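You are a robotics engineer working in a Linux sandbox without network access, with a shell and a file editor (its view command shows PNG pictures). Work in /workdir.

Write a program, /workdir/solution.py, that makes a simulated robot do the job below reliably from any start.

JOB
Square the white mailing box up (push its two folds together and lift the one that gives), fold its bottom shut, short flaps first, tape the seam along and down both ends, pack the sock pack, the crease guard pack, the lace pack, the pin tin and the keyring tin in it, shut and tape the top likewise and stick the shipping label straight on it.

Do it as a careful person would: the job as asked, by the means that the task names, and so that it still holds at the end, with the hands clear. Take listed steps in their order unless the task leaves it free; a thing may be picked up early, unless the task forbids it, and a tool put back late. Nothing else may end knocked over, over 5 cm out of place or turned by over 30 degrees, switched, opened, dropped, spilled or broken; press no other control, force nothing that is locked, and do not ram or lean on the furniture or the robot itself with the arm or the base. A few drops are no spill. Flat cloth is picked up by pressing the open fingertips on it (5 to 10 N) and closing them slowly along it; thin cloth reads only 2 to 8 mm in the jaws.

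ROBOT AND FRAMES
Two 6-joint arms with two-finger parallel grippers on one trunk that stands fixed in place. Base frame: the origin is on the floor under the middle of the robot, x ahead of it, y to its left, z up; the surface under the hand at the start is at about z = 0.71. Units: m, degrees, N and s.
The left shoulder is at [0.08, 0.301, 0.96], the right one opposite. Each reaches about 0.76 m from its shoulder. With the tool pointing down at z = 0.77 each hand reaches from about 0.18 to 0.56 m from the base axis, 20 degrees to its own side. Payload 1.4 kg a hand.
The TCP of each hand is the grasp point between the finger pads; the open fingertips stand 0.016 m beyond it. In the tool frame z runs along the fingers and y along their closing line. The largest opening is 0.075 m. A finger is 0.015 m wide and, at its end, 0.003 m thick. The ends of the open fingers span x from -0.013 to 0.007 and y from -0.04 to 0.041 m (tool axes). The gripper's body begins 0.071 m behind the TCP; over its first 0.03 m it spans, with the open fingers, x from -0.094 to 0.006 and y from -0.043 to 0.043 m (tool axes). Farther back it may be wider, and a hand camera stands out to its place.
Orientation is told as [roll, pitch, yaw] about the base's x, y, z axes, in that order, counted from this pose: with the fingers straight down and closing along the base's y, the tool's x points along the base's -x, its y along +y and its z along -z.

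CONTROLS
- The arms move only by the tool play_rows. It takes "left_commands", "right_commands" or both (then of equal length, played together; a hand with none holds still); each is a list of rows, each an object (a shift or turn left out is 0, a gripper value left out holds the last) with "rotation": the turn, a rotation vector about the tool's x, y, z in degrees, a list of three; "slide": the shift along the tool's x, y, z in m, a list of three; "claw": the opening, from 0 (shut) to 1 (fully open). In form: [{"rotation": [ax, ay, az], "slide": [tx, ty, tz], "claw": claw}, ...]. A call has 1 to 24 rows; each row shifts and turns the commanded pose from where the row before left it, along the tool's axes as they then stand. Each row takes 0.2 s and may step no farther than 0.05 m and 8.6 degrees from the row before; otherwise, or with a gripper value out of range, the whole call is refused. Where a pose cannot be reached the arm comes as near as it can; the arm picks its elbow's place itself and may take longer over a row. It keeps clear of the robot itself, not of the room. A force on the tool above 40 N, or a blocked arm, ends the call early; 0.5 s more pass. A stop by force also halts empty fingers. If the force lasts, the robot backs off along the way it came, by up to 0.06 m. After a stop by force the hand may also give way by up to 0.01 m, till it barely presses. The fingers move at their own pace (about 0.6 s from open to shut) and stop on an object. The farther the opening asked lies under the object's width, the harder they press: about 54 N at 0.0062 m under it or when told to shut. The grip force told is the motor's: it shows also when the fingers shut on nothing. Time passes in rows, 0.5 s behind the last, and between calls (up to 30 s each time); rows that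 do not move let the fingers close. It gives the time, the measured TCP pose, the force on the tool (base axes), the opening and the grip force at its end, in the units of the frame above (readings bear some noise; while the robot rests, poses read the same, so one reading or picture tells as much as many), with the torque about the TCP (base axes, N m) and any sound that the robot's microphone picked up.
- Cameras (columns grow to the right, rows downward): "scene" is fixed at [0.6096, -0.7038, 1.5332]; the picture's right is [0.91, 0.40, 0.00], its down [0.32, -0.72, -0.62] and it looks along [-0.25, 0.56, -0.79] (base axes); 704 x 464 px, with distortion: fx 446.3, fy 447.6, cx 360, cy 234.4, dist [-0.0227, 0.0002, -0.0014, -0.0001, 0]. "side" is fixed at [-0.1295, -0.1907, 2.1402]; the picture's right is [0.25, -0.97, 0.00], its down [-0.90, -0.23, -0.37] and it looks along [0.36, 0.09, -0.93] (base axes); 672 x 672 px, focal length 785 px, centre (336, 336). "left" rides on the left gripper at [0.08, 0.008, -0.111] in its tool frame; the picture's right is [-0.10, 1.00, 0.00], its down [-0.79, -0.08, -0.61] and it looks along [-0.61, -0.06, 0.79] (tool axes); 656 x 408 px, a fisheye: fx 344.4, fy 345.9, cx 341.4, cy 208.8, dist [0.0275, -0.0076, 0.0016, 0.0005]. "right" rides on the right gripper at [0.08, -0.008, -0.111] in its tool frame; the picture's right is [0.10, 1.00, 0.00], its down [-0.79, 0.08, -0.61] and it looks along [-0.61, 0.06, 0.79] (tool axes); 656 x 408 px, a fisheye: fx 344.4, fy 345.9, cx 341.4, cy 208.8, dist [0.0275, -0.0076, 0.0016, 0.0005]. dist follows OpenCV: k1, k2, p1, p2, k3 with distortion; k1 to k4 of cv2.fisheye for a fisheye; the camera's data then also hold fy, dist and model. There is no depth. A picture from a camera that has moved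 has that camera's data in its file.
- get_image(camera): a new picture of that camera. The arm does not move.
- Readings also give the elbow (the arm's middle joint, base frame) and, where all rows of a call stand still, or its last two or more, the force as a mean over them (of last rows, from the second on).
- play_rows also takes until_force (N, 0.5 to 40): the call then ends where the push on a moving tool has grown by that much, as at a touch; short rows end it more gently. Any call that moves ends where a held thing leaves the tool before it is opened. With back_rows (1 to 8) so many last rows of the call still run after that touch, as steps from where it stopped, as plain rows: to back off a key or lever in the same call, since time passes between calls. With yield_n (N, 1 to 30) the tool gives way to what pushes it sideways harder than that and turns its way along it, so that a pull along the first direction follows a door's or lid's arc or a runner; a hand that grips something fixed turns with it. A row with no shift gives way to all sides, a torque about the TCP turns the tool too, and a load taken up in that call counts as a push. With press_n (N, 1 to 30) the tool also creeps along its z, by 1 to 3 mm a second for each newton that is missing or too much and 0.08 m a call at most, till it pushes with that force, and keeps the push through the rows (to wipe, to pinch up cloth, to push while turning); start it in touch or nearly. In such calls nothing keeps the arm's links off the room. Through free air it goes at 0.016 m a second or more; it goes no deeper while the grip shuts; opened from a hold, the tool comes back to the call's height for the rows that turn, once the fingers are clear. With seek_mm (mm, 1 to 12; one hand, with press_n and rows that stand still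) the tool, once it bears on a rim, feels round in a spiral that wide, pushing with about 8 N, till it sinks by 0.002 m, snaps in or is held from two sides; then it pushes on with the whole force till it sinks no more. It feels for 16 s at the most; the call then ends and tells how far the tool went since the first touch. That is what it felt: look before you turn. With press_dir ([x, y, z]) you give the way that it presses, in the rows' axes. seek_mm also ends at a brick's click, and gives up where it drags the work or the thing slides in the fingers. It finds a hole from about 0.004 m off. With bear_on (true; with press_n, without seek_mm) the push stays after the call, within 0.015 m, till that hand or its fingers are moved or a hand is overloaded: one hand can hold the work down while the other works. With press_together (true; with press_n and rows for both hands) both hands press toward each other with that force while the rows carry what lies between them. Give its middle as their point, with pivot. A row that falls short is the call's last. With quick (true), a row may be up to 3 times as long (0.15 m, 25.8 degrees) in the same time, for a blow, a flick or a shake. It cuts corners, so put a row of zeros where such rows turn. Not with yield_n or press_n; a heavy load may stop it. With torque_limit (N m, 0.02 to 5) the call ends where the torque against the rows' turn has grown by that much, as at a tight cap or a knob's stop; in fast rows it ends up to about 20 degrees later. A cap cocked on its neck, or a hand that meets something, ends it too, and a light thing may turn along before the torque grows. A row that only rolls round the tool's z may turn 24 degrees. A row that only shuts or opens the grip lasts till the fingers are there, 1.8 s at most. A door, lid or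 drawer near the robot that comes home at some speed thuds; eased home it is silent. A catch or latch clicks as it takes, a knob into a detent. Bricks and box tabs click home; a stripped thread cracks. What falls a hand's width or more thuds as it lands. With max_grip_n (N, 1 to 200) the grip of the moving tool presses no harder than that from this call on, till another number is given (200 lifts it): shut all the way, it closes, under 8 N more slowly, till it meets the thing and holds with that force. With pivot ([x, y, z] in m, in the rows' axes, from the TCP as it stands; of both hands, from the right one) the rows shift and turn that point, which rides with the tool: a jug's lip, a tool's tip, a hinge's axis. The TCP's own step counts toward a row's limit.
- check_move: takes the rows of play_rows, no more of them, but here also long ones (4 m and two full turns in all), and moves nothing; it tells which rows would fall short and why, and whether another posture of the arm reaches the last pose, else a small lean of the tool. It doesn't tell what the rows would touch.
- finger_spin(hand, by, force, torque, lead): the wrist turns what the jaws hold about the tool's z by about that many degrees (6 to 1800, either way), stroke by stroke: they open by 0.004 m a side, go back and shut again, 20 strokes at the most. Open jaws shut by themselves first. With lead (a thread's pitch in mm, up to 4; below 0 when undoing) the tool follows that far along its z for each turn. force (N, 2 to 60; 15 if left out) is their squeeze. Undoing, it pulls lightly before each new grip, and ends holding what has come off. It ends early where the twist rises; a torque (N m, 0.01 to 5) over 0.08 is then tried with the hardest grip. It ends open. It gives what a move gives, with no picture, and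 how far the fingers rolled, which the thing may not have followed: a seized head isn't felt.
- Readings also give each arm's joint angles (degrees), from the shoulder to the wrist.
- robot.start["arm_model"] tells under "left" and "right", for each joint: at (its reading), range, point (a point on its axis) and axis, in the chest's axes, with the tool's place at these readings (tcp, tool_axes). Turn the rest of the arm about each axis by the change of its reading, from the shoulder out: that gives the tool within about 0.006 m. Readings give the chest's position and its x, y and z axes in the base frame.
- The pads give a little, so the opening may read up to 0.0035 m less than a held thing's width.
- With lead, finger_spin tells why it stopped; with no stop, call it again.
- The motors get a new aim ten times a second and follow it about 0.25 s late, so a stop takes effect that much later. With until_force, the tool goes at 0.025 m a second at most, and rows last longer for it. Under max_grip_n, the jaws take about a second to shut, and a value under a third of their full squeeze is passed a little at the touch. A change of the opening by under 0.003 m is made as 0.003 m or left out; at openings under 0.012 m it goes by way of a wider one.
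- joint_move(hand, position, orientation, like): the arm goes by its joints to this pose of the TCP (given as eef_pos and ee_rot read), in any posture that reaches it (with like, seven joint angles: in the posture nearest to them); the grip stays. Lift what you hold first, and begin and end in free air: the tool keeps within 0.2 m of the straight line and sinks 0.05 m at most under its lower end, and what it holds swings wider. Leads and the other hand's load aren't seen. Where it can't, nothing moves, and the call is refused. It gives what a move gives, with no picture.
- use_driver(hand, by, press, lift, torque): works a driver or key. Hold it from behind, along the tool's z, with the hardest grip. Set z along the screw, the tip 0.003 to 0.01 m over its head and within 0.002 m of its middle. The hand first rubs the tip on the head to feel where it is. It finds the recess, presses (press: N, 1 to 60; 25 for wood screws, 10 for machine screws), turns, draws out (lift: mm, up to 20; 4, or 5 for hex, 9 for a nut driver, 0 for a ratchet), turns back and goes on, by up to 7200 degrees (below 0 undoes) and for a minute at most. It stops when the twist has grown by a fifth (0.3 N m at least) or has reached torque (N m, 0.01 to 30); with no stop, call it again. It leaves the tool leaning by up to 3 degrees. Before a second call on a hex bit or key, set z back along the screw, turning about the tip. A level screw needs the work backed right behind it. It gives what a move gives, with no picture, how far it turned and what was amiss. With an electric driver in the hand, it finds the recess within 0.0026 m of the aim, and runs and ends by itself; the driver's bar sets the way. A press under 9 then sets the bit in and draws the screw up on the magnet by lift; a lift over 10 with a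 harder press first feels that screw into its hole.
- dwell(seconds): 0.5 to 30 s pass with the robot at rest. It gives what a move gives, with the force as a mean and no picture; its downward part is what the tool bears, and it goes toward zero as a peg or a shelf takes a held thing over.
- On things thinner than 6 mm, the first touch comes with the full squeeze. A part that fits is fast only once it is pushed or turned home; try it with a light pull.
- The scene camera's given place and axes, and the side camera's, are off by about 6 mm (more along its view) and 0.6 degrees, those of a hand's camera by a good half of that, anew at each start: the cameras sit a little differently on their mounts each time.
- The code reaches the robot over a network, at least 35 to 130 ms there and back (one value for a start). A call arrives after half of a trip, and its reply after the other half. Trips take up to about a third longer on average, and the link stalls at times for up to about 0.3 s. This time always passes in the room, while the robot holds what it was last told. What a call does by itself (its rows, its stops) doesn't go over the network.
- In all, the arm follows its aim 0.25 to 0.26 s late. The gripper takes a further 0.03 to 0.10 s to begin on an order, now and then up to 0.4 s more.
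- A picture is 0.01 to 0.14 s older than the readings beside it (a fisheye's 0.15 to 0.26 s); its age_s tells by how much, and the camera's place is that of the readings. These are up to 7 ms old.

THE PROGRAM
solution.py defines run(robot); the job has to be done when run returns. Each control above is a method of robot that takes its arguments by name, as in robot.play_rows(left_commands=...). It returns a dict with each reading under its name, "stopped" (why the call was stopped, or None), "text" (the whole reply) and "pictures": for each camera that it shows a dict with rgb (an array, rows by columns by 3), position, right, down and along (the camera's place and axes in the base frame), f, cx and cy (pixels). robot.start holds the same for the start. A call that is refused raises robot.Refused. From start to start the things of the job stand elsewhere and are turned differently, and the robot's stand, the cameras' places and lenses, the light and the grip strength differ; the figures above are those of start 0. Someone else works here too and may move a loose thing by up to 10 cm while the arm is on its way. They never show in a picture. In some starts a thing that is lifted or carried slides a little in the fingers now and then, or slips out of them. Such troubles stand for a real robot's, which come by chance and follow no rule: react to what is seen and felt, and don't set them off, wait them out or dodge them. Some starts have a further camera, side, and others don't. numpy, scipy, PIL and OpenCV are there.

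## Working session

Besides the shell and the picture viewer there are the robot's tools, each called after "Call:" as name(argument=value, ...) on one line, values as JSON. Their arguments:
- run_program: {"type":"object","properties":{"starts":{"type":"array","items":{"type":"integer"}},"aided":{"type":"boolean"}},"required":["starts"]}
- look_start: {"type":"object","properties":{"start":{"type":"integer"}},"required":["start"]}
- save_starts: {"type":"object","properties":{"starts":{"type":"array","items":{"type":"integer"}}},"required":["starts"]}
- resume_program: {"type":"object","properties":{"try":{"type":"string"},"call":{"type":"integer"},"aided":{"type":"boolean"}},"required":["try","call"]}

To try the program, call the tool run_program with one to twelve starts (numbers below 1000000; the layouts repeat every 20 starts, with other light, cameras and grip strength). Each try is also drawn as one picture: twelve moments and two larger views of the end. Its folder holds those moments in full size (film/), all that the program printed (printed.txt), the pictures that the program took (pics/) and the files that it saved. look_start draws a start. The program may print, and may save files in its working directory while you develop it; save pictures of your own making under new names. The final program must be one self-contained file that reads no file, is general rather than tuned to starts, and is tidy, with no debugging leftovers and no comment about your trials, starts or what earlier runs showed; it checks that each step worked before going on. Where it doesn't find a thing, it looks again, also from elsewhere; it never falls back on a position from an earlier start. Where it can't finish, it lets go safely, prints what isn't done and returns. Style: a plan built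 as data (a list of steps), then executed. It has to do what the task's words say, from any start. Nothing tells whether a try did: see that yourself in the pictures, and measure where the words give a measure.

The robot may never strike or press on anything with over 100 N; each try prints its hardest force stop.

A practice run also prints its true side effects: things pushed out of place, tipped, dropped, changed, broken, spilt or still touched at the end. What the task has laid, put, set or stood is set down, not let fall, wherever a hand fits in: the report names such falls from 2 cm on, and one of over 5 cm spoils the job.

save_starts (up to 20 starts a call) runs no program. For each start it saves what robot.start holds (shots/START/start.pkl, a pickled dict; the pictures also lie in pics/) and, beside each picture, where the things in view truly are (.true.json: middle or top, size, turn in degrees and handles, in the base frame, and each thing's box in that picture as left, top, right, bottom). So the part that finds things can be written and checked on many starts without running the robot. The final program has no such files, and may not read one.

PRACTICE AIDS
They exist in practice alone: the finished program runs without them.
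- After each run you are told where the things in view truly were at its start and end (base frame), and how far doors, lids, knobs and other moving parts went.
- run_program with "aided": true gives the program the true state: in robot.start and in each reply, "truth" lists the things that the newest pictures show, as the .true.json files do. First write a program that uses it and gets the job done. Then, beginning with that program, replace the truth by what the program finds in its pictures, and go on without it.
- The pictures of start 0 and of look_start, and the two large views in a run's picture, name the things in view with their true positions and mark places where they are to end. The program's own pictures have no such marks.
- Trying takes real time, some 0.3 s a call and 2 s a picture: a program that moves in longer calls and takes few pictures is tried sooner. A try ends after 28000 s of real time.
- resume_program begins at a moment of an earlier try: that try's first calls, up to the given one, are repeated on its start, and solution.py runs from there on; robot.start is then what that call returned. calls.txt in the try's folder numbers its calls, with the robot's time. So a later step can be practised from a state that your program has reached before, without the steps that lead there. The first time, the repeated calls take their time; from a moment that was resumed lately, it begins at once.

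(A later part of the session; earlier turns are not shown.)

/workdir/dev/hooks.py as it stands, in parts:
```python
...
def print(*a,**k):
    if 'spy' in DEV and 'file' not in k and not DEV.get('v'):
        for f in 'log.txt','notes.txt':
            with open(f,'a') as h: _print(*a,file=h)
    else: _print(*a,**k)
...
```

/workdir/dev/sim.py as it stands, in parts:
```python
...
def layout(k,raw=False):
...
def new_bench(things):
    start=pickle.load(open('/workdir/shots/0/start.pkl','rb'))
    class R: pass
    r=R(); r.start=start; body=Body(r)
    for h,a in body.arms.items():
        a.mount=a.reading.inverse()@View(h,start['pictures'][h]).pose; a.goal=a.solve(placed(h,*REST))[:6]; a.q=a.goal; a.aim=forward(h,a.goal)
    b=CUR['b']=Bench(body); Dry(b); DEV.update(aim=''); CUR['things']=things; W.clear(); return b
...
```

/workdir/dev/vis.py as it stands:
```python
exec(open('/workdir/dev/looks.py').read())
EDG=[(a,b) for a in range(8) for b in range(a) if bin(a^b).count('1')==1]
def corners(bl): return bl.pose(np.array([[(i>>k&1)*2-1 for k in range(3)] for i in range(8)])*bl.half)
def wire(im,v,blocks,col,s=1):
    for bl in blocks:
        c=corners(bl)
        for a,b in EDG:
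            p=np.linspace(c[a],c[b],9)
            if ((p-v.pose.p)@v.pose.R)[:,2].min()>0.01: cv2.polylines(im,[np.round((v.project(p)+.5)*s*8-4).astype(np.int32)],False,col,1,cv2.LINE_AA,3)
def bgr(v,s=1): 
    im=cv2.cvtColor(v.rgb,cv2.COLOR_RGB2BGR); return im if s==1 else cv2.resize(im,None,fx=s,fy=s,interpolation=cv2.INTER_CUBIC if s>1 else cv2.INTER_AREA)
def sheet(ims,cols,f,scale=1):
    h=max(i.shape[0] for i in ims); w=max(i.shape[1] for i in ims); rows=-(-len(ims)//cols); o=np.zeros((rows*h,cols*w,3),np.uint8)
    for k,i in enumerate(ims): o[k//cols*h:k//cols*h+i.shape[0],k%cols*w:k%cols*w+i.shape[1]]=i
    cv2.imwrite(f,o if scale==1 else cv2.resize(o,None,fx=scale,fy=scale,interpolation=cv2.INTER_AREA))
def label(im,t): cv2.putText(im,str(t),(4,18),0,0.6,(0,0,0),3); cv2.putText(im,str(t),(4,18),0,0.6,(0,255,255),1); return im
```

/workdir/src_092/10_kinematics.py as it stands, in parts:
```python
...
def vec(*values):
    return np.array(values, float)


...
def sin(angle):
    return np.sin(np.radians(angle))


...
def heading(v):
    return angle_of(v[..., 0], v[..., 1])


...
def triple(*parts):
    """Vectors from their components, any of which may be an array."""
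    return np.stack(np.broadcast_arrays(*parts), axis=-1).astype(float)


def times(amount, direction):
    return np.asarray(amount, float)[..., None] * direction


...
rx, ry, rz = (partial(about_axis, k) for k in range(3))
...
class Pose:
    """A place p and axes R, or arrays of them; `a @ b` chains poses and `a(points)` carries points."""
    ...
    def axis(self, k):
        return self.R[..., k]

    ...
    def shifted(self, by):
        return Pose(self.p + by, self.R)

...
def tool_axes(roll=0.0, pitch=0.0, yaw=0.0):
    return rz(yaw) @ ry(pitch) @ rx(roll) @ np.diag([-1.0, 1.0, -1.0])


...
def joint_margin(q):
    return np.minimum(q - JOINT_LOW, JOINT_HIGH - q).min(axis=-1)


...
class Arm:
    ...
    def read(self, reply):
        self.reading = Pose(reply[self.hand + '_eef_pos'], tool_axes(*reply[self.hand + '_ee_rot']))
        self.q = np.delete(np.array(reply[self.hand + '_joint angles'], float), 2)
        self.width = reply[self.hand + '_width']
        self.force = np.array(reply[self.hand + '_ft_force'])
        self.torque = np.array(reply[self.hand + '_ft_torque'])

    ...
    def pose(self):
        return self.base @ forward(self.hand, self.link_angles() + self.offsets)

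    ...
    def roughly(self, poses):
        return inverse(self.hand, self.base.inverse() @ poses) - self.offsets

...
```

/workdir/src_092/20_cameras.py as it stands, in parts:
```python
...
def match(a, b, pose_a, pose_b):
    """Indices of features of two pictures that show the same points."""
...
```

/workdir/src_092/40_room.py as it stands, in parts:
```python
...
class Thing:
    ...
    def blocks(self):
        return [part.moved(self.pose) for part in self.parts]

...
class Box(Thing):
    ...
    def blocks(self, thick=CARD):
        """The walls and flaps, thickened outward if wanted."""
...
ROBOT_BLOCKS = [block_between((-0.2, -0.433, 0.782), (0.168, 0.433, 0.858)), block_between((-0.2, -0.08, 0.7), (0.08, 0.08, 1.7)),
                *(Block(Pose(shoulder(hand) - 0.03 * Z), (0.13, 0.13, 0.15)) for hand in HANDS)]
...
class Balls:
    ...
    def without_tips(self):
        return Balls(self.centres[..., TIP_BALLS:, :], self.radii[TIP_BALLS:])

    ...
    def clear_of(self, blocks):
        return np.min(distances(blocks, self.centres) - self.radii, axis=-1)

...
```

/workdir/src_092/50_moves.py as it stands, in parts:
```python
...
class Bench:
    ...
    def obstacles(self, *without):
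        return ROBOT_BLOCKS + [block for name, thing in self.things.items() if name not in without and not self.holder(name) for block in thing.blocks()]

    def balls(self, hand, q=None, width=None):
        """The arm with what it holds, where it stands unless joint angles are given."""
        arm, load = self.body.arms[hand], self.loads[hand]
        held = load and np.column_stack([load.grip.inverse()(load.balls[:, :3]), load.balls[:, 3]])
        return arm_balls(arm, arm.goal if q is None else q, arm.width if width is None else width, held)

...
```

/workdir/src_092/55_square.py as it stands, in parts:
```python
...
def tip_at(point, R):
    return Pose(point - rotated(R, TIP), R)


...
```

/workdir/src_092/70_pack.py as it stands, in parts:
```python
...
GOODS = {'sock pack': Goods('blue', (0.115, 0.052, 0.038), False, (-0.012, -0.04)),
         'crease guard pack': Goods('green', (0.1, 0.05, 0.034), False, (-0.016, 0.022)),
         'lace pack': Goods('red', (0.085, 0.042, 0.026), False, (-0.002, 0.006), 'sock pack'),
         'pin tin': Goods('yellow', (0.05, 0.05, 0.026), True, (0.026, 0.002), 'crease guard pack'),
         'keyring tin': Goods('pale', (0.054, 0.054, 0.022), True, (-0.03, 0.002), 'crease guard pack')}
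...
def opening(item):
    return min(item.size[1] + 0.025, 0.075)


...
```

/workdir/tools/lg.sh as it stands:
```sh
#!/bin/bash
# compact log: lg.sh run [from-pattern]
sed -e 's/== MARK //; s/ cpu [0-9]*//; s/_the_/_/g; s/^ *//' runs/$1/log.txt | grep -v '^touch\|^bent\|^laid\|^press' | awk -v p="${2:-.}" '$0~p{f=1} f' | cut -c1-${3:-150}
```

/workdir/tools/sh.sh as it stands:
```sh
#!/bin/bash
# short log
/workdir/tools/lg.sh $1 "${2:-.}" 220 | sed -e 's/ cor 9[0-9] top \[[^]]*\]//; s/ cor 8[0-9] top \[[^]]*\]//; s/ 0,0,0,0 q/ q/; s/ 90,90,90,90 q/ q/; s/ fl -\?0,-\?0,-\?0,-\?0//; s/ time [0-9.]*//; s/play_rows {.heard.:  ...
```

```bash
cd /workdir; cat dev/show.py; python3 dev/show.py 092_start208:50 092_start208:51; for r in runs/092_*; do echo $r $(grep -a " laid " $r/notes.txt | awk '{printf "%.1f ", $3*1000}'); done
```

```text
exec(open('/workdir/dev/vis.py').read())
def dots(im,s,t,bl,col):
    e=t.edges().mean(1); e=e[s.shows(e,bl+t.blocks())]
    for p in s.view.project(e): cv2.circle(im,tuple(p.round().astype(int).tolist()),1,col,-1)
if __name__=='__main__':
    ims=[]
    for a in sys.argv[1:]:
        r,i=a.split(':'); L=read_looks(r if '_' in r else '087_start'+r)[int(i)]; b,S=sights_of(L); n=L['name']
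        for s in S:
            im=bgr(s.view); dots(im,s,L['true'],b.obstacles(n),(0,255,0)); dots(im,s,L['things'][n],b.obstacles(n),(255,0,255)); ims.append(label(im,a))
    sheet(ims,3,'/tmp/a.png',0.72)
runs/092_start201 51.2 0.0 48.7 0.0 41.4 0.0 48.7 0.0 52.9 0.0
runs/092_start202 50.9 0.0 48.6 0.0 41.0 0.0 49.0 0.0 52.8 0.0
runs/092_start204 55.1 0.0 49.0 0.0 40.8 0.0 49.0 0.0 53.0 0.0
runs/092_start207 51.2 0.0 48.9 0.0 41.1 0.0 48.9 0.0 53.0 0.0
runs/092_start208 50.9 0.0 49.0 0.0 48.6 0.0 52.7 0.0
runs/092_start210 50.8 0.0 48.8 0.0 40.8 0.0 48.8 0.0 52.9 0.0
runs/092_start212
runs/092_start213 51.2 0.0 49.0 0.0 41.0 0.0 48.6 0.0 53.1 0.0
runs/092_start214 50.9 0.0 48.6 0.0 41.0 0.0 48.6 0.0 52.8 0.0
runs/092_start216 50.8 0.0 48.8 0.0 40.9 0.0 48.6 0.0 53.0 0.0
```

View /tmp/a.png

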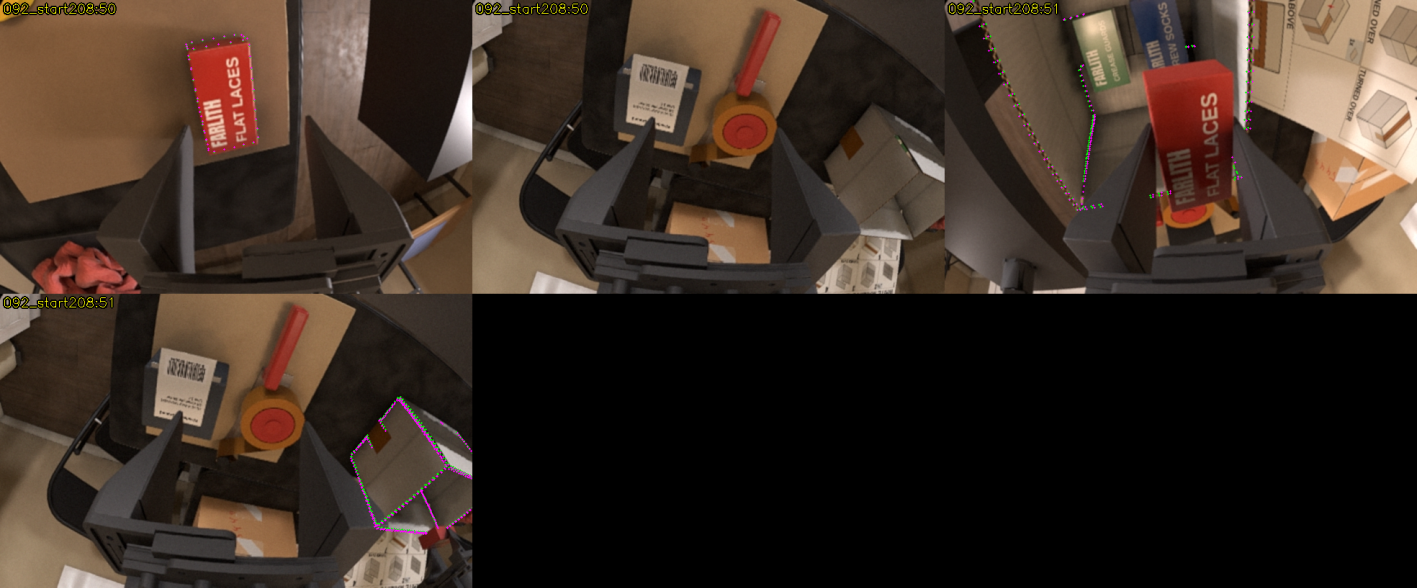

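```bash
cd /workdir; cat > dev/g6.py <<'E'
import re,glob,sys,numpy as np
for r in sorted(sum((glob.glob('/workdir/runs/%s_*'%a) for a in sys.argv[1:]),[])):
    out=[]; cur=None
    for l in open(r+'/notes.txt',errors='ignore'):
        m=re.match(r'\d+ packing (\w+).*?\[(.*)\] (\S+)',l)
        if m:
            v=np.array(m[2].split(),float); s=np.sign(v[2])*max(abs(v[2])-10,0)
            if m[1] in('sock','crease','lace'): out.append('%s s%.0f p%.0f m%.1f'%(m[1][:2],s,v[1],float(m[3]))); cur=1
            else: cur=0
        m=re.match(r'\d+ laid (\S+)',l)
        if m and cur and float(m[1])>0.01: out[-1]+=' W%.1f'%(float(m[1])*1000)
    if out: print(r[-12:],'L%d'%(int(r.split('start')[1])%20),' | '.join(out))
E
python3 dev/g6.py 087 088 089 092; tools/sh.sh 092_start204 pack_sock | head -16
```

```text
087_start140 L0 so s-0 p-7 m0.9 W51.0 | cr s-0 p-11 m0.4 W48.9 | la s-0 p-0 m0.9 W41.0
087_start145 L5 so s0 p-5 m0.9 W50.9 | cr s0 p-9 m0.4 W48.8 | la s0 p-0 m0.9 W40.9
087_start149 L9 so s-0 p-7 m0.9 W51.1 | cr s0 p-11 m0.5 W49.0 | la s-0 p-14 m0.7 W41.0
087_start157 L17 so s10 p-7 m0.5 W53.8 | cr s0 p-8 m-0.3 W48.7 | la s0 p-3 m1.0 W40.9
087_start158 L18 so s0 p-5 m1.0 W51.0 | cr s0 p-15 m0.4 W48.7 | la s-0 p-0 m0.9 W40.9
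088_start163 L3 so s0 p-5 m1.0 | so s0 p-5 m1.0 W51.2 | cr s-0 p-12 m1.0 W48.8 | la s-0 p-0 m0.8 W40.8
088_start165 L5 so s0 p-6 m1.0 W51.1 | cr s0 p-13 m0.2 W49.0 | la s0 p-0 m1.0 W41.0
088_start167 L7 so s0 p-8 m0.8 W51.1 | cr s0 p-12 m0.1 W49.0 | la s0 p-0 m1.0 W40.9
088_start169 L9 so s0 p-6 m1.0 W51.1 | cr s0 p-9 m0.5 W48.6 | la s0 p0 m0.9 W40.9
088_start172 L12 so s0 p-5 m1.0 | so s0 p-5 m1.0 W51.0 | cr s-0 p-6 m-0.9 | cr s-0 p-6 m-0.9 | cr s-0 p-6 m-0.9 | cr s-0 p-6 m-0.9 | cr s-0 p-6 m-0.9
088_start177 L17 so s11 p-6 m0.6 W54.2 | cr s0 p-10 m0.1 W48.8 | la s0 p-1 m1.0 W41.0
089_start180 L0 so s0 p-6 m1.0 W51.0 | cr s-0 p-11 m0.4 W48.9 | la s0 p-0 m1.0 W40.8
089_start184 L4 so s0 p-6 m1.0 W50.9 | cr s0 p-9 m0.3 W48.8 | la s0 p-0 m0.9 W40.8
089_start186 L6 so s-0 p-5 m1.0 W51.0 | cr s0 p-12 m0.3 W48.7 | la s-0 p0 m1.0 W40.9
089_start190 L10 so s-0 p-6 m1.0 W50.8 | cr s-0 p-11 m0.6 W48.8 | la s0 p0 m0.9 W40.8
089_start191 L11 so s5 p-3 m0.7 W52.8 | cr s0 p-12 m0.5 W49.1 | la s0 p-0 m0.9 W40.8
089_start193 L13 so s0 p-5 m1.0 W51.0 | cr s0 p-12 m0.5 W49.0 | la s12 p0 m0.6 W43.5
089_start198 L18 so s-0 p-5 m0.9 W50.9 | cr s0 p-8 m0.1 W49.0 | la s0 p-0 m1.1 W41.0
092_start201 L1 so s-0 p-5 m1.0 W51.2 | cr s0 p-9 m0.6 W48.7 | la s8 p-0 m0.7 W41.4
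092_start202 L2 so s0 p-6 m1.0 W50.9 | cr s0 p-13 m0.3 W48.6 | la s-0 p-0 m1.0 W41.0
092_start204 L4 so s0 p-6 m1.0 | so s26 p-5 m-0.2 | so s24 p-10 m0.3 W55.1 | cr s0 p-9 m0.4 W49.0 | la s0 p-2 m1.0 W40.8
092_start207 L7 so s0 p-10 m0.9 W51.2 | cr s0 p-10 m0.5 W48.9 | la s-0 p-2 m0.9 W41.1
092_start208 L8 so s0 p-6 m1.0 W50.9 | cr s-0 p-13 m0.3 W49.0 | la s15 p0 m0.6
092_start210 L10 so s-0 p-6 m1.0 W50.8 | cr s0 p-12 m0.6 W48.8 | la s0 p-2 m0.9 W40.8
092_start213 L13 so s-0 p-6 m1.0 W51.2 | cr s0 p-8 m0.0 W49.0 | la s-12 p0 m0.7 | la s0 p-0 m1.0 W41.0
092_start214 L14 so s-0 p-5 m1.0 W50.9 | cr s0 p-11 m0.4 W48.6 | la s0 p-0 m1.0 W41.0
092_start216 L16 so s0 p-6 m1.0 W50.8 | cr s0 p-9 m0.4 W48.8 | la s0 p0 m0.9 W40.9
pack_sock_pack#0 c612
confirm #43 sock pack shift 28 55/127 belief err 23 -16 0 0.7 BAD
pack the sock pack: the sock pack has been moved
find #44 sock pack 0.416 0.434 0.735 yaw 90.4 q 0.38 w 135 err -3 -1 0 0.4
pack_sock_pack#1 c622
packing sock pack [-142.3   -5.4   36.2   -0.     0.9    2.4   16.    -0.1    0.2    6.2] -0.1984
pack the sock pack: the sock pack is not in the left hand
find #46 sock pack 0.408 0.431 0.745 yaw 92.4 q 0.29 w 126 err -6 -3 10 0.4 BAD
pack_sock_pack#2 c646
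confirm #47 sock pack shift 7 40/118 belief err -6 -3 10 0.4 BAD
find #49 sock pack 0.407 -0.015 0.734 yaw -89.7 q 0.39 w 114 err -2 -2 -2 0.3
pack_crease_guard_pack#0 c681
find #52 crease guard pack 0.339 -0.017 0.732 yaw -87.4 q 0.28 w 110 err 1 -3 -1 0.6
pack_lace_pack#0 c711
find #55 lace pack 0.400 -0.020 0.766 yaw 92.2 q 0.43 w 141 err -0 -1 -2 0.2
pack_pin_tin#0 c745
```

```bash
cd /workdir; cat dev/sim.py; cat dev/env.py; sed -n 1,60p src/10_kinematics.py | grep -n "JOINT_\|^def\|STIFF\|TIP" 
```

```text
# offline perfect robot on any layout
exec(open('/workdir/dev/env.py').read()); exec(open('/workdir/dev/layouts.py').read())
class Nominal:
    offsets=np.zeros(6); base=Pose()
    def __init__(s,h): s.hand=h
W={}; CUR={}
def low(k,v): W[k]=min(W.get(k,999),float(np.min(v)))
LIM={'j':4,'k':9,'r':5,'a':5}
def report():
    s=' '.join('%s %.0f'%kv for kv in sorted(W.items()) if kv[1]<LIM[kv[0][0]]); W.clear(); return s
_play=Body.play; _commands=Body.commands
def play(s,goals,claw=None,**kw):
    b=CUR['b']; count=max(len(x) for x in goals.values()); B={}; aim=DEV.get('aim','')
    if claw is not None:
        for h in goals: s.arms[h].width=s.robot.w[h]=s.robot.stop(h,claw[h] if isinstance(claw,dict) else claw)
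    for h,a in s.arms.items():
        q=stretched([a.state,*goals.get(h,[a.state])],count)[:,:6]; B[h]=b.balls(h,q)
        if h in goals:
            skip=['box','table']+[n for n in b.things if n in aim or (n==FEEDER and 'label' in aim)]
            own=arm_balls(a,q,a.width); low('j'+h[0],joint_margin(q))
            for n,t in b.things.items():
                if n not in skip and not b.holder(n) and not (n in GOODS and 'stick' in aim): low('r'+h[0]+':'+n.split()[0],1000*(B[h] if 'pack' not in aim and 'gun' not in aim else own).without_tips().clear_of(t.blocks()))
    if 1:
        ap=1000*B['left'].apart_from(B['right']); low('apart',ap)
        if ap.min()<-5 and 'gun' not in aim: OUT.append('   apart %.0f in '%ap.min()+'>'.join(f.name for f in traceback.extract_stack()[-6:-1]))
    return _play(s,goals,claw,**kw)
def commands(s,h,st):
    out=_commands(s,h,st); P=Pose([p.p for p in out],np.array([p.R for p in out]))
    B=arm_balls(Nominal(h),inverse(h,P),s.arms[h].width); d=distances(ROBOT_BLOCKS,B.centres)-B.radii; i=np.unravel_index(d.argmin(),d.shape); low('k%s%d@%.2f'%(h[0],i[1],round(B.centres[i][2]*20)/20),1000*d.min()); return out
Body.play=play; Body.commands=commands
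class Dry:
    Refused=KeyError
    def __init__(s,bench): s.b=bench; s.t=0; s.w={h:0.075 for h in HANDS}; s.n=0; bench.body.robot=s
    def stop(s,h,w):
        aim=DEV.get('aim',''); l=s.b.loads[h]
        if l: return max(w,l.width-.001)
        if 'gun' in aim: return max(w,.05 if h=='left' and CUR.get('hold')==BY_THE_ROLL else .022)
        for n,g in GOODS.items():
            if n in aim: return max(w,g.size[1]-.001)
        return w
    def reply(s):
        r={'stopped':None,'heard':'snap' if any(abs(np.hypot(*a.push[:2])-3.5)<.1 for a in s.b.body.arms.values()) else 'rip'}; s.n+=1
        for h,a in s.b.body.arms.items():
            P=forward(h,a.goal); e=Rotation.from_matrix(P.R@np.diag([-1.,1,-1])).as_euler('xyz',degrees=True)
            r.update({h+'_eef_pos':P.p,h+'_ee_rot':e,h+'_joint angles':np.insert(a.goal,2,0),h+'_width':s.w[h],h+'_ft_force':-a.push,h+'_ft_torque':0*Z})
        return r
    def play_rows(s,**kw): s.t+=0.6+0.2*max(len(kw.get(h+'_commands',[])) for h in HANDS); return s.reply()
    def dwell(s,seconds): s.t+=seconds; return s.reply()
_gg=grip_gun
def grip_gun(b,gun,hold): CUR['hold']=hold; _gg(b,gun,hold)
_tg=[0]
def tip_gap(body): _tg[0]-=0.003; return _tg[0]
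def glance(*a): return []
def layout(k,raw=False):
    T=layout_truth(k); L=T['shipping label']; lab=Pose(L['centre'],rz(L['yaw']+90))
    a=np.array([(.445,.37,0),(.35,.375,0),(.26,.38,0),(.405,.25,0),(.29,.255,0)])-(.35,.325,0); have=[i for i,n in enumerate(ITEMS) if n in T]
    bb=np.array([T[ITEMS[i]]['centre'] for i in have])*(1,1,0); a=a[have]; a0,b0=a-a.mean(0),bb-bb.mean(0)
    yaw=angle_of((a0*b0).sum(),cross(a0,b0)[:,2].sum()); board=Pose(bb.mean(0)-rz(yaw)@a.mean(0)+.713*Z,rz(yaw))
    sh=np.round(((lab.p[:2]-(.37,-.512))+(board.p[:2]-(.35,.325)))/2/.05)*.05
    mk=lambda P,yaw,size=None:dict(centre=P,yaw=yaw,size=size); y=L['yaw']
    T.update({'prize board':mk(board.p,yaw-90,(.25,.3,.006)),'tan work board':mk(lab((-.005,.072,-.078)),y,(.29,.35,.006)),'red tape gun':mk(lab((-.007,.147,-.046)),y+90),
              'mailing box leaflet':mk(vec(.603+sh[0],.03+sh[1],.843),-90)})
    T.update(EXTRA.get(k,{}))
    return T if raw else {n:true_thing(n,T) for n in ALL()}
EXTRA=pload('/workdir/dev/extra.pkl') if os.path.exists('/workdir/dev/extra.pkl') else {}
def survey(body): return []
def take_stock(sights): return dict(CUR['things'])
def fit(sights,thing,*a,**k): return thing
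def judge(sights,thing,blocks,doubt=1): return Finding(thing,100.,100.)
def locate(sights,guesses,*a): return Finding(guesses[0],100.,100.)
def read_box(s,f,bl): return Finding(f.thing.folded(SHORT_SIDES+LONG_SIDES,90.) if 'seam' in DEV['aim'] else f.thing,100.,100.)
def tape_along(*a): return -np.ones(len(SEAM))
def shares(*a): return [0.4]
def glance(*a): return []
_viewpoint=viewpoint
def viewpoint(b,hand,points,az,el,others):
    try: P=_viewpoint(b,hand,points,az,el,others)
    except Failed: OUT.append('NO VIEW %s %s'%(DEV['aim'],hand)); raise
    c=P@b.body.arms[hand].mount; L=b.body.lenses[hand]; d=c.p-(points.min(0)+points.max(0))/2; bl=b.obstacles()
    CUR.setdefault('views',[]).append((DEV['aim'],hand,az,el,heading(d),angle_of(np.hypot(*d[:2]),d[2]),np.linalg.norm(d),sample(L.free,L.pixels(c.inverse()(points))).mean(),b.box.pose.inverse()(c.p))); return P
def new_bench(things):
    start=pickle.load(open('/workdir/shots/0/start.pkl','rb'))
    class R: pass
    r=R(); r.start=start; body=Body(r)
    for h,a in body.arms.items():
        a.mount=a.reading.inverse()@View(h,start['pictures'][h]).pose; a.goal=a.solve(placed(h,*REST))[:6]; a.q=a.goal; a.aim=forward(h,a.goal)
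    b=CUR['b']=Bench(body); Dry(b); DEV.update(aim=''); CUR['things']=things; W.clear(); return b
OUT=[]
def begin(b,aim):
    r=report()
    if r: OUT.append('%s: %s'%(DEV['aim'],r))
    DEV['aim']=aim; CUR['acts']=CUR.get('acts',[])+[aim]
def note(*a,look=0,cams=0,verbose=0):
    if a[0] in('clamp','posture','packing','meet') and a[-1]<CUR.get('lim',0.1) or CUR.get('talk'): OUT.append('   %s| '%DEV['aim']+' '.join(map(fmt,a)))
def dry_job(things,first=None,last=None,b=None):
    b=b or new_bench(things); OUT.clear(); CUR['acts']=[]; aims=[st.aim for st in PLAN]; index=lambda t:next(i for i,a in enumerate(aims) if t in a)
    for st in PLAN[index(first) if first else 0:index(last)+1 if last else None]:
        try: achieve(b,st._replace(tries=2 if st.act is roll_box else 1))
        except Failed as e: OUT.append('STOPPED %s'%e); break
    begin(b,'end'); return b
import glob,os
os.environ['OPENBLAS_NUM_THREADS']='1'
for _f in sorted(glob.glob('/workdir/src/*.py'))+['/workdir/dev/hooks.py']: exec(compile(open(_f).read(),_f,'exec'))
sys.path.insert(0,'/workdir/tools')
from mont import mont
28:def vec(*values):
32:def unit(v):
36:def sin(angle):
40:def cos(angle):
44:def angle_of(x, y):
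48:def heading(v):
52:def wrap(angle, period=360.0):
56:def triple(*parts):
```

```bash
cd /workdir; export MALLOC_TRIM_THRESHOLD_=500000000 MALLOC_MMAP_THRESHOLD_=500000000; grep -n "JOINT_LOW\|JOINT_HIGH" src/10_kinematics.py | head -3; cat > dev/t42.py <<'E'
exec(open('/workdir/dev/sim.py').read())
for k in range(20):
    th=layout(k); b=new_bench(th); b.things=dict(th); del b.things['box']; arm=b.body.arms['left']; out=[]
    for name in list(GOODS)[:3]:
        item=b.things.pop(name); L,Wd,H=item.size; blocks=b.obstacles(); goods=[bl for o in GOODS if o in b.things for bl in b.things[o].blocks()]; res=[]
        for slants in ([0],[-4,4],[-8,8],[-12,12]):
            spin,pitch,along,sl=[a.ravel()[:,None] for a in np.meshgrid([0,180],np.arange(-25,26,5.),[-.3,-.15,0,.15,.3],np.array(slants,float))]
            depth=np.minimum(.022,H-.003-.01*np.abs(sin(pitch)))
            P=item.pose@Pose(R=rx(sl)@rz(spin))@tip_at(triple(along*(L-Wd),0,H/2-depth),tool_axes(0,pitch))
            q=arm.roughly(P.shifted(times(vec(.07,0),Z))); hand=b.balls('left',q,opening(item))
            M=np.array([joint_margin(q).min(1)/10,hand.without_tips().clear_of(blocks).min(1)/.012,hand.clear_of(goods).min(1)/.008,hand.clear_of(ROBOT_BLOCKS).min(1)/.012-.9])
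            i=M.min(0).argmax(); res.append('%.1f%s'%(M[:,i].min(),'jbgR'[M[:,i].argmin()]))
            if M[:,i].min()>.9: break
        out.append('%s (%.2f,%.2f,%.0f) %s'%(name[:2],*item.pose.p[:2],heading(item.pose.axis(0)),' '.join(res)))
    print(k,' | '.join(out))
E
python3 dev/t42.py
```

```text
152:JOINT_LOW = vec(-148, -88, 28, -87, 3, -117)
153:JOINT_HIGH = vec(173, 118, 174, 87, 177, 117)
210:    return np.minimum(q - JOINT_LOW, JOINT_HIGH - q).min(axis=-1)
0 so (0.45,0.37,-90) 2.2b | cr (0.35,0.38,-90) 2.4b | la (0.26,0.38,-90) 1.4R
1 so (0.43,0.33,-93) 2.2b | cr (0.34,0.34,-93) 2.4b | la (0.25,0.35,-93) 0.4R 0.8R 1.2R
2 so (0.45,0.42,-90) 2.2b | cr (0.35,0.42,-90) 2.4b | la (0.26,0.43,-90) 2.6b
3 so (0.39,0.26,95) 2.2b | cr (0.48,0.26,95) 2.4b | la (0.57,0.27,95) 2.1j
4 so (0.45,0.42,-90) 2.2b | cr (0.35,0.42,-90) 2.4b | la (0.26,0.43,-90) 2.6b
5 so (0.45,0.27,-90) 2.2b | cr (0.35,0.28,-90) 2.4b | la (0.26,0.28,-90) 1.4R
6 so (0.52,0.47,-94) 2.2b | cr (0.42,0.48,-94) 2.4b | la (0.33,0.49,-94) 3.3b
7 so (0.51,0.15,179) 2.1b | cr (0.51,0.24,179) 2.4j | la (0.52,0.33,179) 3.3b
8 so (0.42,0.42,-89) 2.2b | cr (0.33,0.43,-89) 2.4b | la (0.24,0.43,-89) 1.6R
9 so (0.38,0.49,-3) 2.2b | cr (0.37,0.39,-3) 2.4b | la (0.36,0.30,-3) 3.3b
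10 so (0.49,0.27,-90) 2.2b | cr (0.40,0.28,-90) 2.4b | la (0.31,0.28,-90) 3.3b
11 so (0.59,0.37,-90) -3.0j 1.0j | cr (0.50,0.38,-90) 2.4b | la (0.41,0.38,-90) 3.3b
12 so (0.40,0.47,-90) 2.2b | cr (0.30,0.47,-90) 2.4b | la (0.21,0.48,-90) 2.1R
13 so (0.43,0.28,-86) 2.2b | cr (0.33,0.28,-86) 2.4b | la (0.24,0.28,-86) 0.3R 0.6R 1.0b
14 so (0.45,0.32,-90) 2.2b | cr (0.35,0.33,-90) 2.4b | la (0.26,0.33,-90) 1.4R
15 so (0.33,0.20,95) 2.2b | cr (0.43,0.20,95) 2.4b | la (0.52,0.20,95) 3.3b
16 so (0.45,0.42,-90) 2.2b | cr (0.35,0.42,-90) 2.4b | la (0.26,0.43,-90) 2.6b
17 so (0.59,0.42,-90) -2.4j 1.1j | cr (0.50,0.42,-90) 2.4b | la (0.41,0.43,-90) 3.3b
18 so (0.49,0.47,-90) 2.2b | cr (0.40,0.47,-90) 2.4b | la (0.31,0.48,-90) 3.3b
19 so (0.49,0.47,-90) 2.2b | cr (0.40,0.47,-90) 2.4b | la (0.31,0.48,-90) 3.3b
```

```bash
cd /workdir; cat src/65_tape.py; cat dev/g1.py
```

```text
# ---------------------------------------------------------------- the tape gun

# The gun's axes: the origin is in the middle of the roll, x points from the handle to the head, z is up when it lies.
ROLLER, ROLLER_RADIUS = vec(0.105, -0.0608, 0), 0.012
GUN_CENTRE, GUN_WEIGHT = vec(-0.01, -0.012, 0), 4.3
GUN_BALLS = np.array([(0.03 * cos(a), 0.03 * sin(a), 0, 0.03) for a in range(0, 360, 60)] + [(x, -0.028, 0, 0.016) for x in (-0.175, -0.125, -0.08)]
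                     + [(0.1, -0.055, z, 0.018) for z in (-0.012, 0.012)] + [(0.07, -0.045, 0, 0.025)])
HANDLE = block_between((-0.19, -0.039, -0.016), (-0.058, -0.017, 0.016))
GUN_SHAPE = Thing([*disc(0.053, 0.048), HANDLE, block_between((-0.076, -0.045, -0.03), (0.1, -0.015, -0.027)), block_between((0.085, -0.073, -0.027), (0.117, -0.035, 0.025))],
                  [HANDLE.edges(), *(pieces(*ring(radius, z)) for radius in (0.037, 0.053) for z in (-0.024, 0.024))], 180,
                  red=np.vstack([ring(0.024, -0.024)[::2], ring(0.024, 0.024)[::2], *(HANDLE.pose(patch(0.13, 0.014, 4) + z * Z) for z in (-0.016, 0.016)),
                                 *(HANDLE.pose(patch(0.13, 0.022, 4) @ rx(90) + y * Y) for y in (-0.0112, 0.0112))]),
                  orange=np.vstack([*(ring(0.045, z) for z in (-0.024, 0.024)), *(ring(0.0535, z)[:14] for z in (-0.016, 0, 0.016))]))
# The gun goes from hand to hand through these holds, each of which leaves room for the next.
LEFT_TAPING, LIFTING, BY_THE_ROLL, RIGHT_TAPING = range(4)
TAPING = {'left': LEFT_TAPING, 'right': RIGHT_TAPING}


def gun_hold(bench, hold):
    """The hand and its load. Where the gun lies near the robot, the lifting hand leans farther, so that its camera clears the trunk."""
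    cramped = np.interp(bench.homes[GUN].p[0], (0.335, 0.375), (1, 0))
    hand, width, grip = [('left', 0.023, Pose((-0.17, -0.028, 0), rx(180) @ ry(56))),
                         ('right', 0.023, Pose((-0.1, -0.028, 0.005 * cramped - 0.002), tool_axes(0, 12 + 5 * cramped, 0))),
                         ('left', 0.051, Pose(0.036 * rz(75) @ X, axes_from(rz(75) @ -X, rz(75) @ Y))),
                         ('right', 0.023, Pose((-0.15, -0.028, 0), ry(40)))][hold]
    return hand, Load(GUN, grip, width, GUN_BALLS, GUN_WEIGHT, GUN_CENTRE, ROLLER)


def grip_gun(bench, gun, hold):
    body, (hand, load) = bench.body, gun_hold(bench, hold)
    body.settle([hand])
    body.move({hand: gun @ load.grip}, step=0.015)
    body.grip([hand], 0)
    note('gripped', hand, body.arms[hand].width, verbose=1) #DEV
    if not load.fills(body.arms[hand]):
        raise Failed(f'the {hand} hand has missed the tape gun')
    bench.load(OTHER[hand], None)
    bench.load(hand, load)
    bench.gun_hold = hold


def under_platform(gun):
    """How far forward the gun has to go before its handle is clear of the robot's platform."""
    return max(0.372 - gun.p[0], 0)


def take_gun(bench):
    find(bench, GUN)
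    gun = bench.things[GUN].pose
    grip = gun @ gun_hold(bench, LIFTING)[1].grip
    bench.travel({'right': grip @ Pose(-0.06 * Z)}, claw=0.05)
    confirm(bench, GUN)
    grip_gun(bench, gun, LIFTING)
    for share, rise in (0.3, 0.01), (1, 0.018), (1, 0.09):
        bench.body.must(bench.body.move({'right': grip.shifted((share * under_platform(gun), 0, rise))}, step=0.012))


def meeting_place(bench, loads):
    """A pose of the gun, in free air, in which it twists little in the jaws of both hands and does not make them lag far behind their commands."""
    blocks = bench.obstacles()

    def poses(rows):
        return Pose(rows[..., :3], rz(rows[..., 3]) @ ry(rows[..., 4]) @ rx(rows[..., 5]))

    def score(rows):
        gun, margins, effort = poses(rows[:, None]), [], 0
        for hand, load in loads.items():
            arm, tool, centre = bench.body.arms[hand], gun @ load.grip, load.grip.inverse()(GUN_CENTRE)
            q = arm.roughly(tool @ Pose([0 * Z, -0.06 * Z]))
            droop = joint_torques(hand, q, [(centre, -GUN_WEIGHT * Z)]) / STIFFNESS
            lag = np.linalg.norm(forward(hand, q - droop - DEAD_BAND * np.sign(droop)).p - forward(hand, q).p, axis=-1)
            margins += [joint_margin(q) / 20, arm_balls(arm, q, 0.05).clear_of(blocks) / 0.05, (9 - np.linalg.norm(droop, axis=-1)) / 3, (0.072 - lag) / 0.02]
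            effort = effort + np.abs(q[:, 1] - arm.goal).max(axis=1) / 1500 + 3 * np.abs(cross(centre, tool.R[:, 0, 2])[:, 1])
        margins.append(Balls(gun(GUN_BALLS[:, :3])[:, None], GUN_BALLS[:, 3]).clear_of(blocks) / 0.05)
        return np.minimum(np.min(np.broadcast_arrays(*margins), axis=(0, 2)), 1) - effort - (rows[:, 2] - 1) / 2

    best, margin = search(score, (0.3, -0.2, 0.93, -180, -60, -180), (0.55, 0.15, 1.2, 180, 90, 180), count=400)
    note('meet', best, margin, verbose=1) #DEV
    return poses(best)


def pass_gun(bench, hold):
    body, giver, (taker, load) = bench.body, bench.holder(GUN), gun_hold(bench, hold)
    bench.retire([taker])
    bench.travel({giver: meeting_place(bench, {giver: bench.loads[giver], taker: load}) @ bench.loads[giver].grip})
    body.settle([giver], 0.003)
    look_at_grip(bench)
    gun = body.pose(giver) @ bench.loads[giver].grip.inverse()
    bench.travel({taker: gun @ load.grip @ Pose(-0.06 * Z)}, claw=0.075)
    grip_gun(bench, gun, hold)
    body.stay(HANDS, claw={giver: 0.075, taker: 0}, rest=4)
    body.move({giver: body.goal(giver) @ Pose(-0.06 * Z)}, step=0.015)
    bench.keep_hold(taker)
    bench.retire([giver])


def fetch_gun(hold, bench):
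    """Only the right hand reaches the gun where it lies."""
    if not bench.holder(GUN):
        take_gun(bench)
    while bench.gun_hold != hold:
        pass_gun(bench, bench.gun_hold + (1 if hold > bench.gun_hold else -1))


def gun_is_held(hold, bench):
    return bench.holder(GUN) and bench.gun_hold == hold


def return_gun(bench):
    body, home = bench.body, bench.homes[GUN].shifted(min(under_platform(bench.homes[GUN]), 0.025) * X)
    fetch_gun(LIFTING, bench)
    grip = (home @ bench.loads['right'].grip).shifted(0.004 * Z)
    bench.travel({'right': grip.shifted((under_platform(home), 0, 0.09))}, rest=2)
    bench.keep_hold('right')
    body.move({'right': grip.shifted((under_platform(home), 0, 0.012))}, step=0.015)
    body.settle(['right'], 0.003)
    body.move({'right': grip}, step=0.004)
    bench.load('right', None)
    bench.things[GUN] = bench.things[GUN].at(home)
    body.stay(['right'], rest=2)
    body.grip(['right'], 0.05)
    body.move({'right': grip @ Pose(-0.07 * Z)}, step=0.015)


def gun_is_home(bench):
    return not bench.holder(GUN) and is_near(bench.things[GUN].pose, bench.homes[GUN], 0.038, 12)


# Each hand tapes its own half of a seam, from the top down its end: a push on the other end would spin the light box.
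# A leg of a stroke: how far the roller is from the box's middle and above its flaps, by what angle the handle goes ahead,
# and the push outward and upward. The roller rounds the edge in the air, where a push would throw it off.
ON_END, ON_TOP = END + ROLLER_RADIUS, ROLLER_RADIUS
STRIP_STARTS = {'left': 0.025, 'right': -0.055}
HALVES = {'left': SEAM > -STRIP_STARTS['right'], 'right': SEAM <= -STRIP_STARTS['right']}
DOWN_THE_END = [(END, ON_TOP + 0.008, 47, 0, 0), (ON_END + 0.012, 0.004, 52, 0, 0), (ON_END + 0.012, -0.014, 57, 0, 0),
                (ON_END, -0.016, 57, -0.5, 0)] + [(ON_END, -depth, 57, -4.8, 0) for depth in (0.018, 0.034, 0.05)]
CUTTING = [(ON_END, -0.052, lead, -3.5, 0) for lead in (49, 42, 36, 31)]


def along_the_top(start):
    stops = between(start, END - 0.012, 0.028)
    return ([(start, ON_TOP + 0.01, 43, 0, 0), (start, ON_TOP, 43, 0, -0.5)] + [(along, ON_TOP, 44, 0, -5) for along in stops]
            + [(stops[-1], ON_TOP, 45, 0, -0.5)])


def taping(bench, hand, along, up, lead):
    """The pose of the hand that holds the gun so."""
    axes = np.column_stack([-Z, -SIDE[hand] * X, SIDE[hand] * Y]) @ rz(lead)
    return bench.box.pose @ Pose(triple(SIDE[hand] * along, 0, DECK + up), axes) @ Pose(-ROLLER) @ bench.loads[hand].grip


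def roll_along(bench, hand, legs, shift):
    """Run the roller through legs, and yield what is heard on each. The other hand, which bears on the box, pushes back.

    The legs' `shift`, in the box's axes, is adapted to steer along the seam and to follow the face on which the roller bears.
    Under a downward push the arm drifts toward the robot."""
    body, box, arm, other = bench.body, bench.box, bench.body.arms[hand], OTHER[hand]
    hold, bearing = body.goal(other), body.arms[other].push[2] * Z
    for along, up, lead, outward, upward in legs:
        push = vec(SIDE[hand] * outward * (1 + 0.15 * min(bench.attempt, 2)), 0, upward)
        path = straight(body.goal(hand), taping(bench, hand, along, up, lead).shifted(box.pose.R @ (shift + 0.001 * upward * Y)), 0.008, least=4)
        pushes = stretched([arm.push, box.pose.R @ push], len(path))
        body.must(body.follow({hand: path, other: [hold] * len(path)}, {hand: pushes, other: bearing - pushes * (1, 1, 0)}, rest=1))
        off = box.pose.inverse()(arm.pose(arm.contact)) - (SIDE[hand] * along, 0, DECK + up)
        note('leg', *(np.array([along, up, lead, outward, upward]) * (1000, 1000, 1, 1, 1)).round().astype(int), ((off + (SIDE[hand] * along, 0, up)) * (1000 * SIDE[hand], 1000, 1000)).round().astype(int), (shift * 1000).round().astype(int), body.heard, verbose=1) #DEV
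        shift[:] = np.clip(shift - 0.6 * off * Y + 0.7 * (off - shift) * (np.abs(push) > 4), -0.01, 0.01)
        if np.linalg.norm(off) > 0.035:
            raise Failed('the tape gun ran off the box')
        yield body.heard


def hold_corner(bench, hand, gun):
    """The hand bears on its near corner of the box, clear of the gun's way."""
    body, box = bench.body, bench.box
    outward, weight = SIDE[hand] * box.pose.axis(0), -SEAM_FORCE * Z
    spot = partial(touching, box.pose((SIDE[hand] * 0.095, 0.06, DECK)), -Z)
    bearing = spot(bench.posture(hand, spot, [box], leaning(outward, 8, outward), (8, 12, 90), others=gun, push=weight))
    bench.travel({hand: bearing.shifted(0.04 * Z)}, claw=0)
    confirm(bench, 'box')
    body.settle([hand], 0.003)
    body.move({hand: bearing}, step=0.008)
    body.move({hand: bearing}, {hand: weight}, rest=1)


def tape_half(hand, bench):
    """The left hand's strip comes first and keeps the flaps shut. The right hand's overlaps it. Tipping the blade onto the tape cuts it."""
    body, other, start = bench.body, OTHER[hand], STRIP_STARTS[hand]
    bench.travel({hand: taping(bench, hand, 0.04, 0.07, 51)}, rest=2)
    look_at_grip(bench)
    if hand == 'left':
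        press_seam(bench, [other], 0.08, SEAM_FORCE)
        bench.box = bench.box.folded(LONG_SIDES, 90.0)
    else:
        legs = np.transpose(along_the_top(start))[:3]
        hold_corner(bench, other, bench.balls(hand, body.arms[hand].roughly(taping(bench, hand, *legs))))
    bench.travel({hand: taping(bench, hand, start, ON_TOP + 0.025, 43)})
    body.settle([hand])
    roll, laid = partial(roll_along, bench, hand, shift=np.zeros(3)), False
    try:
        sounds = list(roll(along_the_top(start) + DOWN_THE_END))
        laid = 'snap' not in str(sounds[:-2]) and 'rip' in str(sounds[-3:])
    except Failed:
        list(roll(DOWN_THE_END))
    cut = next((leg for leg, sound in zip(CUTTING, roll(CUTTING)) if 'snap' in sound), None)
    list(roll([(*(cut or CUTTING[-1])[:3], 0, 0), (ON_END + 0.03, -0.04, 40, 0, 0)]))
    body.withdraw({other: 0.04 * Z})
    if not (laid and cut):
        raise Failed('the tape was not cut' if laid else 'the tape has not taken all the way')
    bench.box = bench.box.with_bare(bench.box.bare & ~HALVES[hand])


def is_taped(halves, bench):
    return bench.box.is_shut() and not any(bench.box.bare[HALVES[hand]].any() for hand in halves)
import sys,re,glob
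for f in sorted(sum((glob.glob('/workdir/runs/%s*/notes.txt'%a) for a in sys.argv[1:]),[])):
    legs=[];out=[];grip=''
    def flush():
        if not legs: return
        top=[l for l in legs if l[4]==-5]; end=[l for l in legs if l[3]==-5]; cut=[l for l in legs if l[3]==-4]
        s=lambda l:('S' if 'snap' in l[8] else '')+('r' if 'rip' in l[8] else '-')
        print(f.split('/')[-2][-3:],'L' if legs[0][0]>0 else 'R','h%d'%top[1][7],'last%d'%top[-1][5],'lat',*['%d'%l[6] for l in top[1:]],''.join(map(s,top)),'| end',*['%d,%d,%d%s'%(l[5],l[6],l[7],s(l)) for l in end],'|',''.join(map(s,cut)),'|',grip,belief)
        legs.clear()
    for l in open(f):
        w=l.replace('[',' ').replace(']',' ').split()
        if len(w)>2 and w[1]=='leg':
            legs.append([*map(int,w[2:10]),' '.join(w[13:])])
        elif len(w)>2 and w[1] in('grip','find','confirm') and w[0].isdigit():
            flush()
            if w[1]=='grip': grip=l.split('| left')[1].strip() if float(w[6])>.17 else 'NA'+l.split('| was')[1].split('|')[0]
            if w[1]=='confirm': belief='B'+' '.join(l.split('err')[1].split()[:4]) if 'err' in l else ''
    flush()
```

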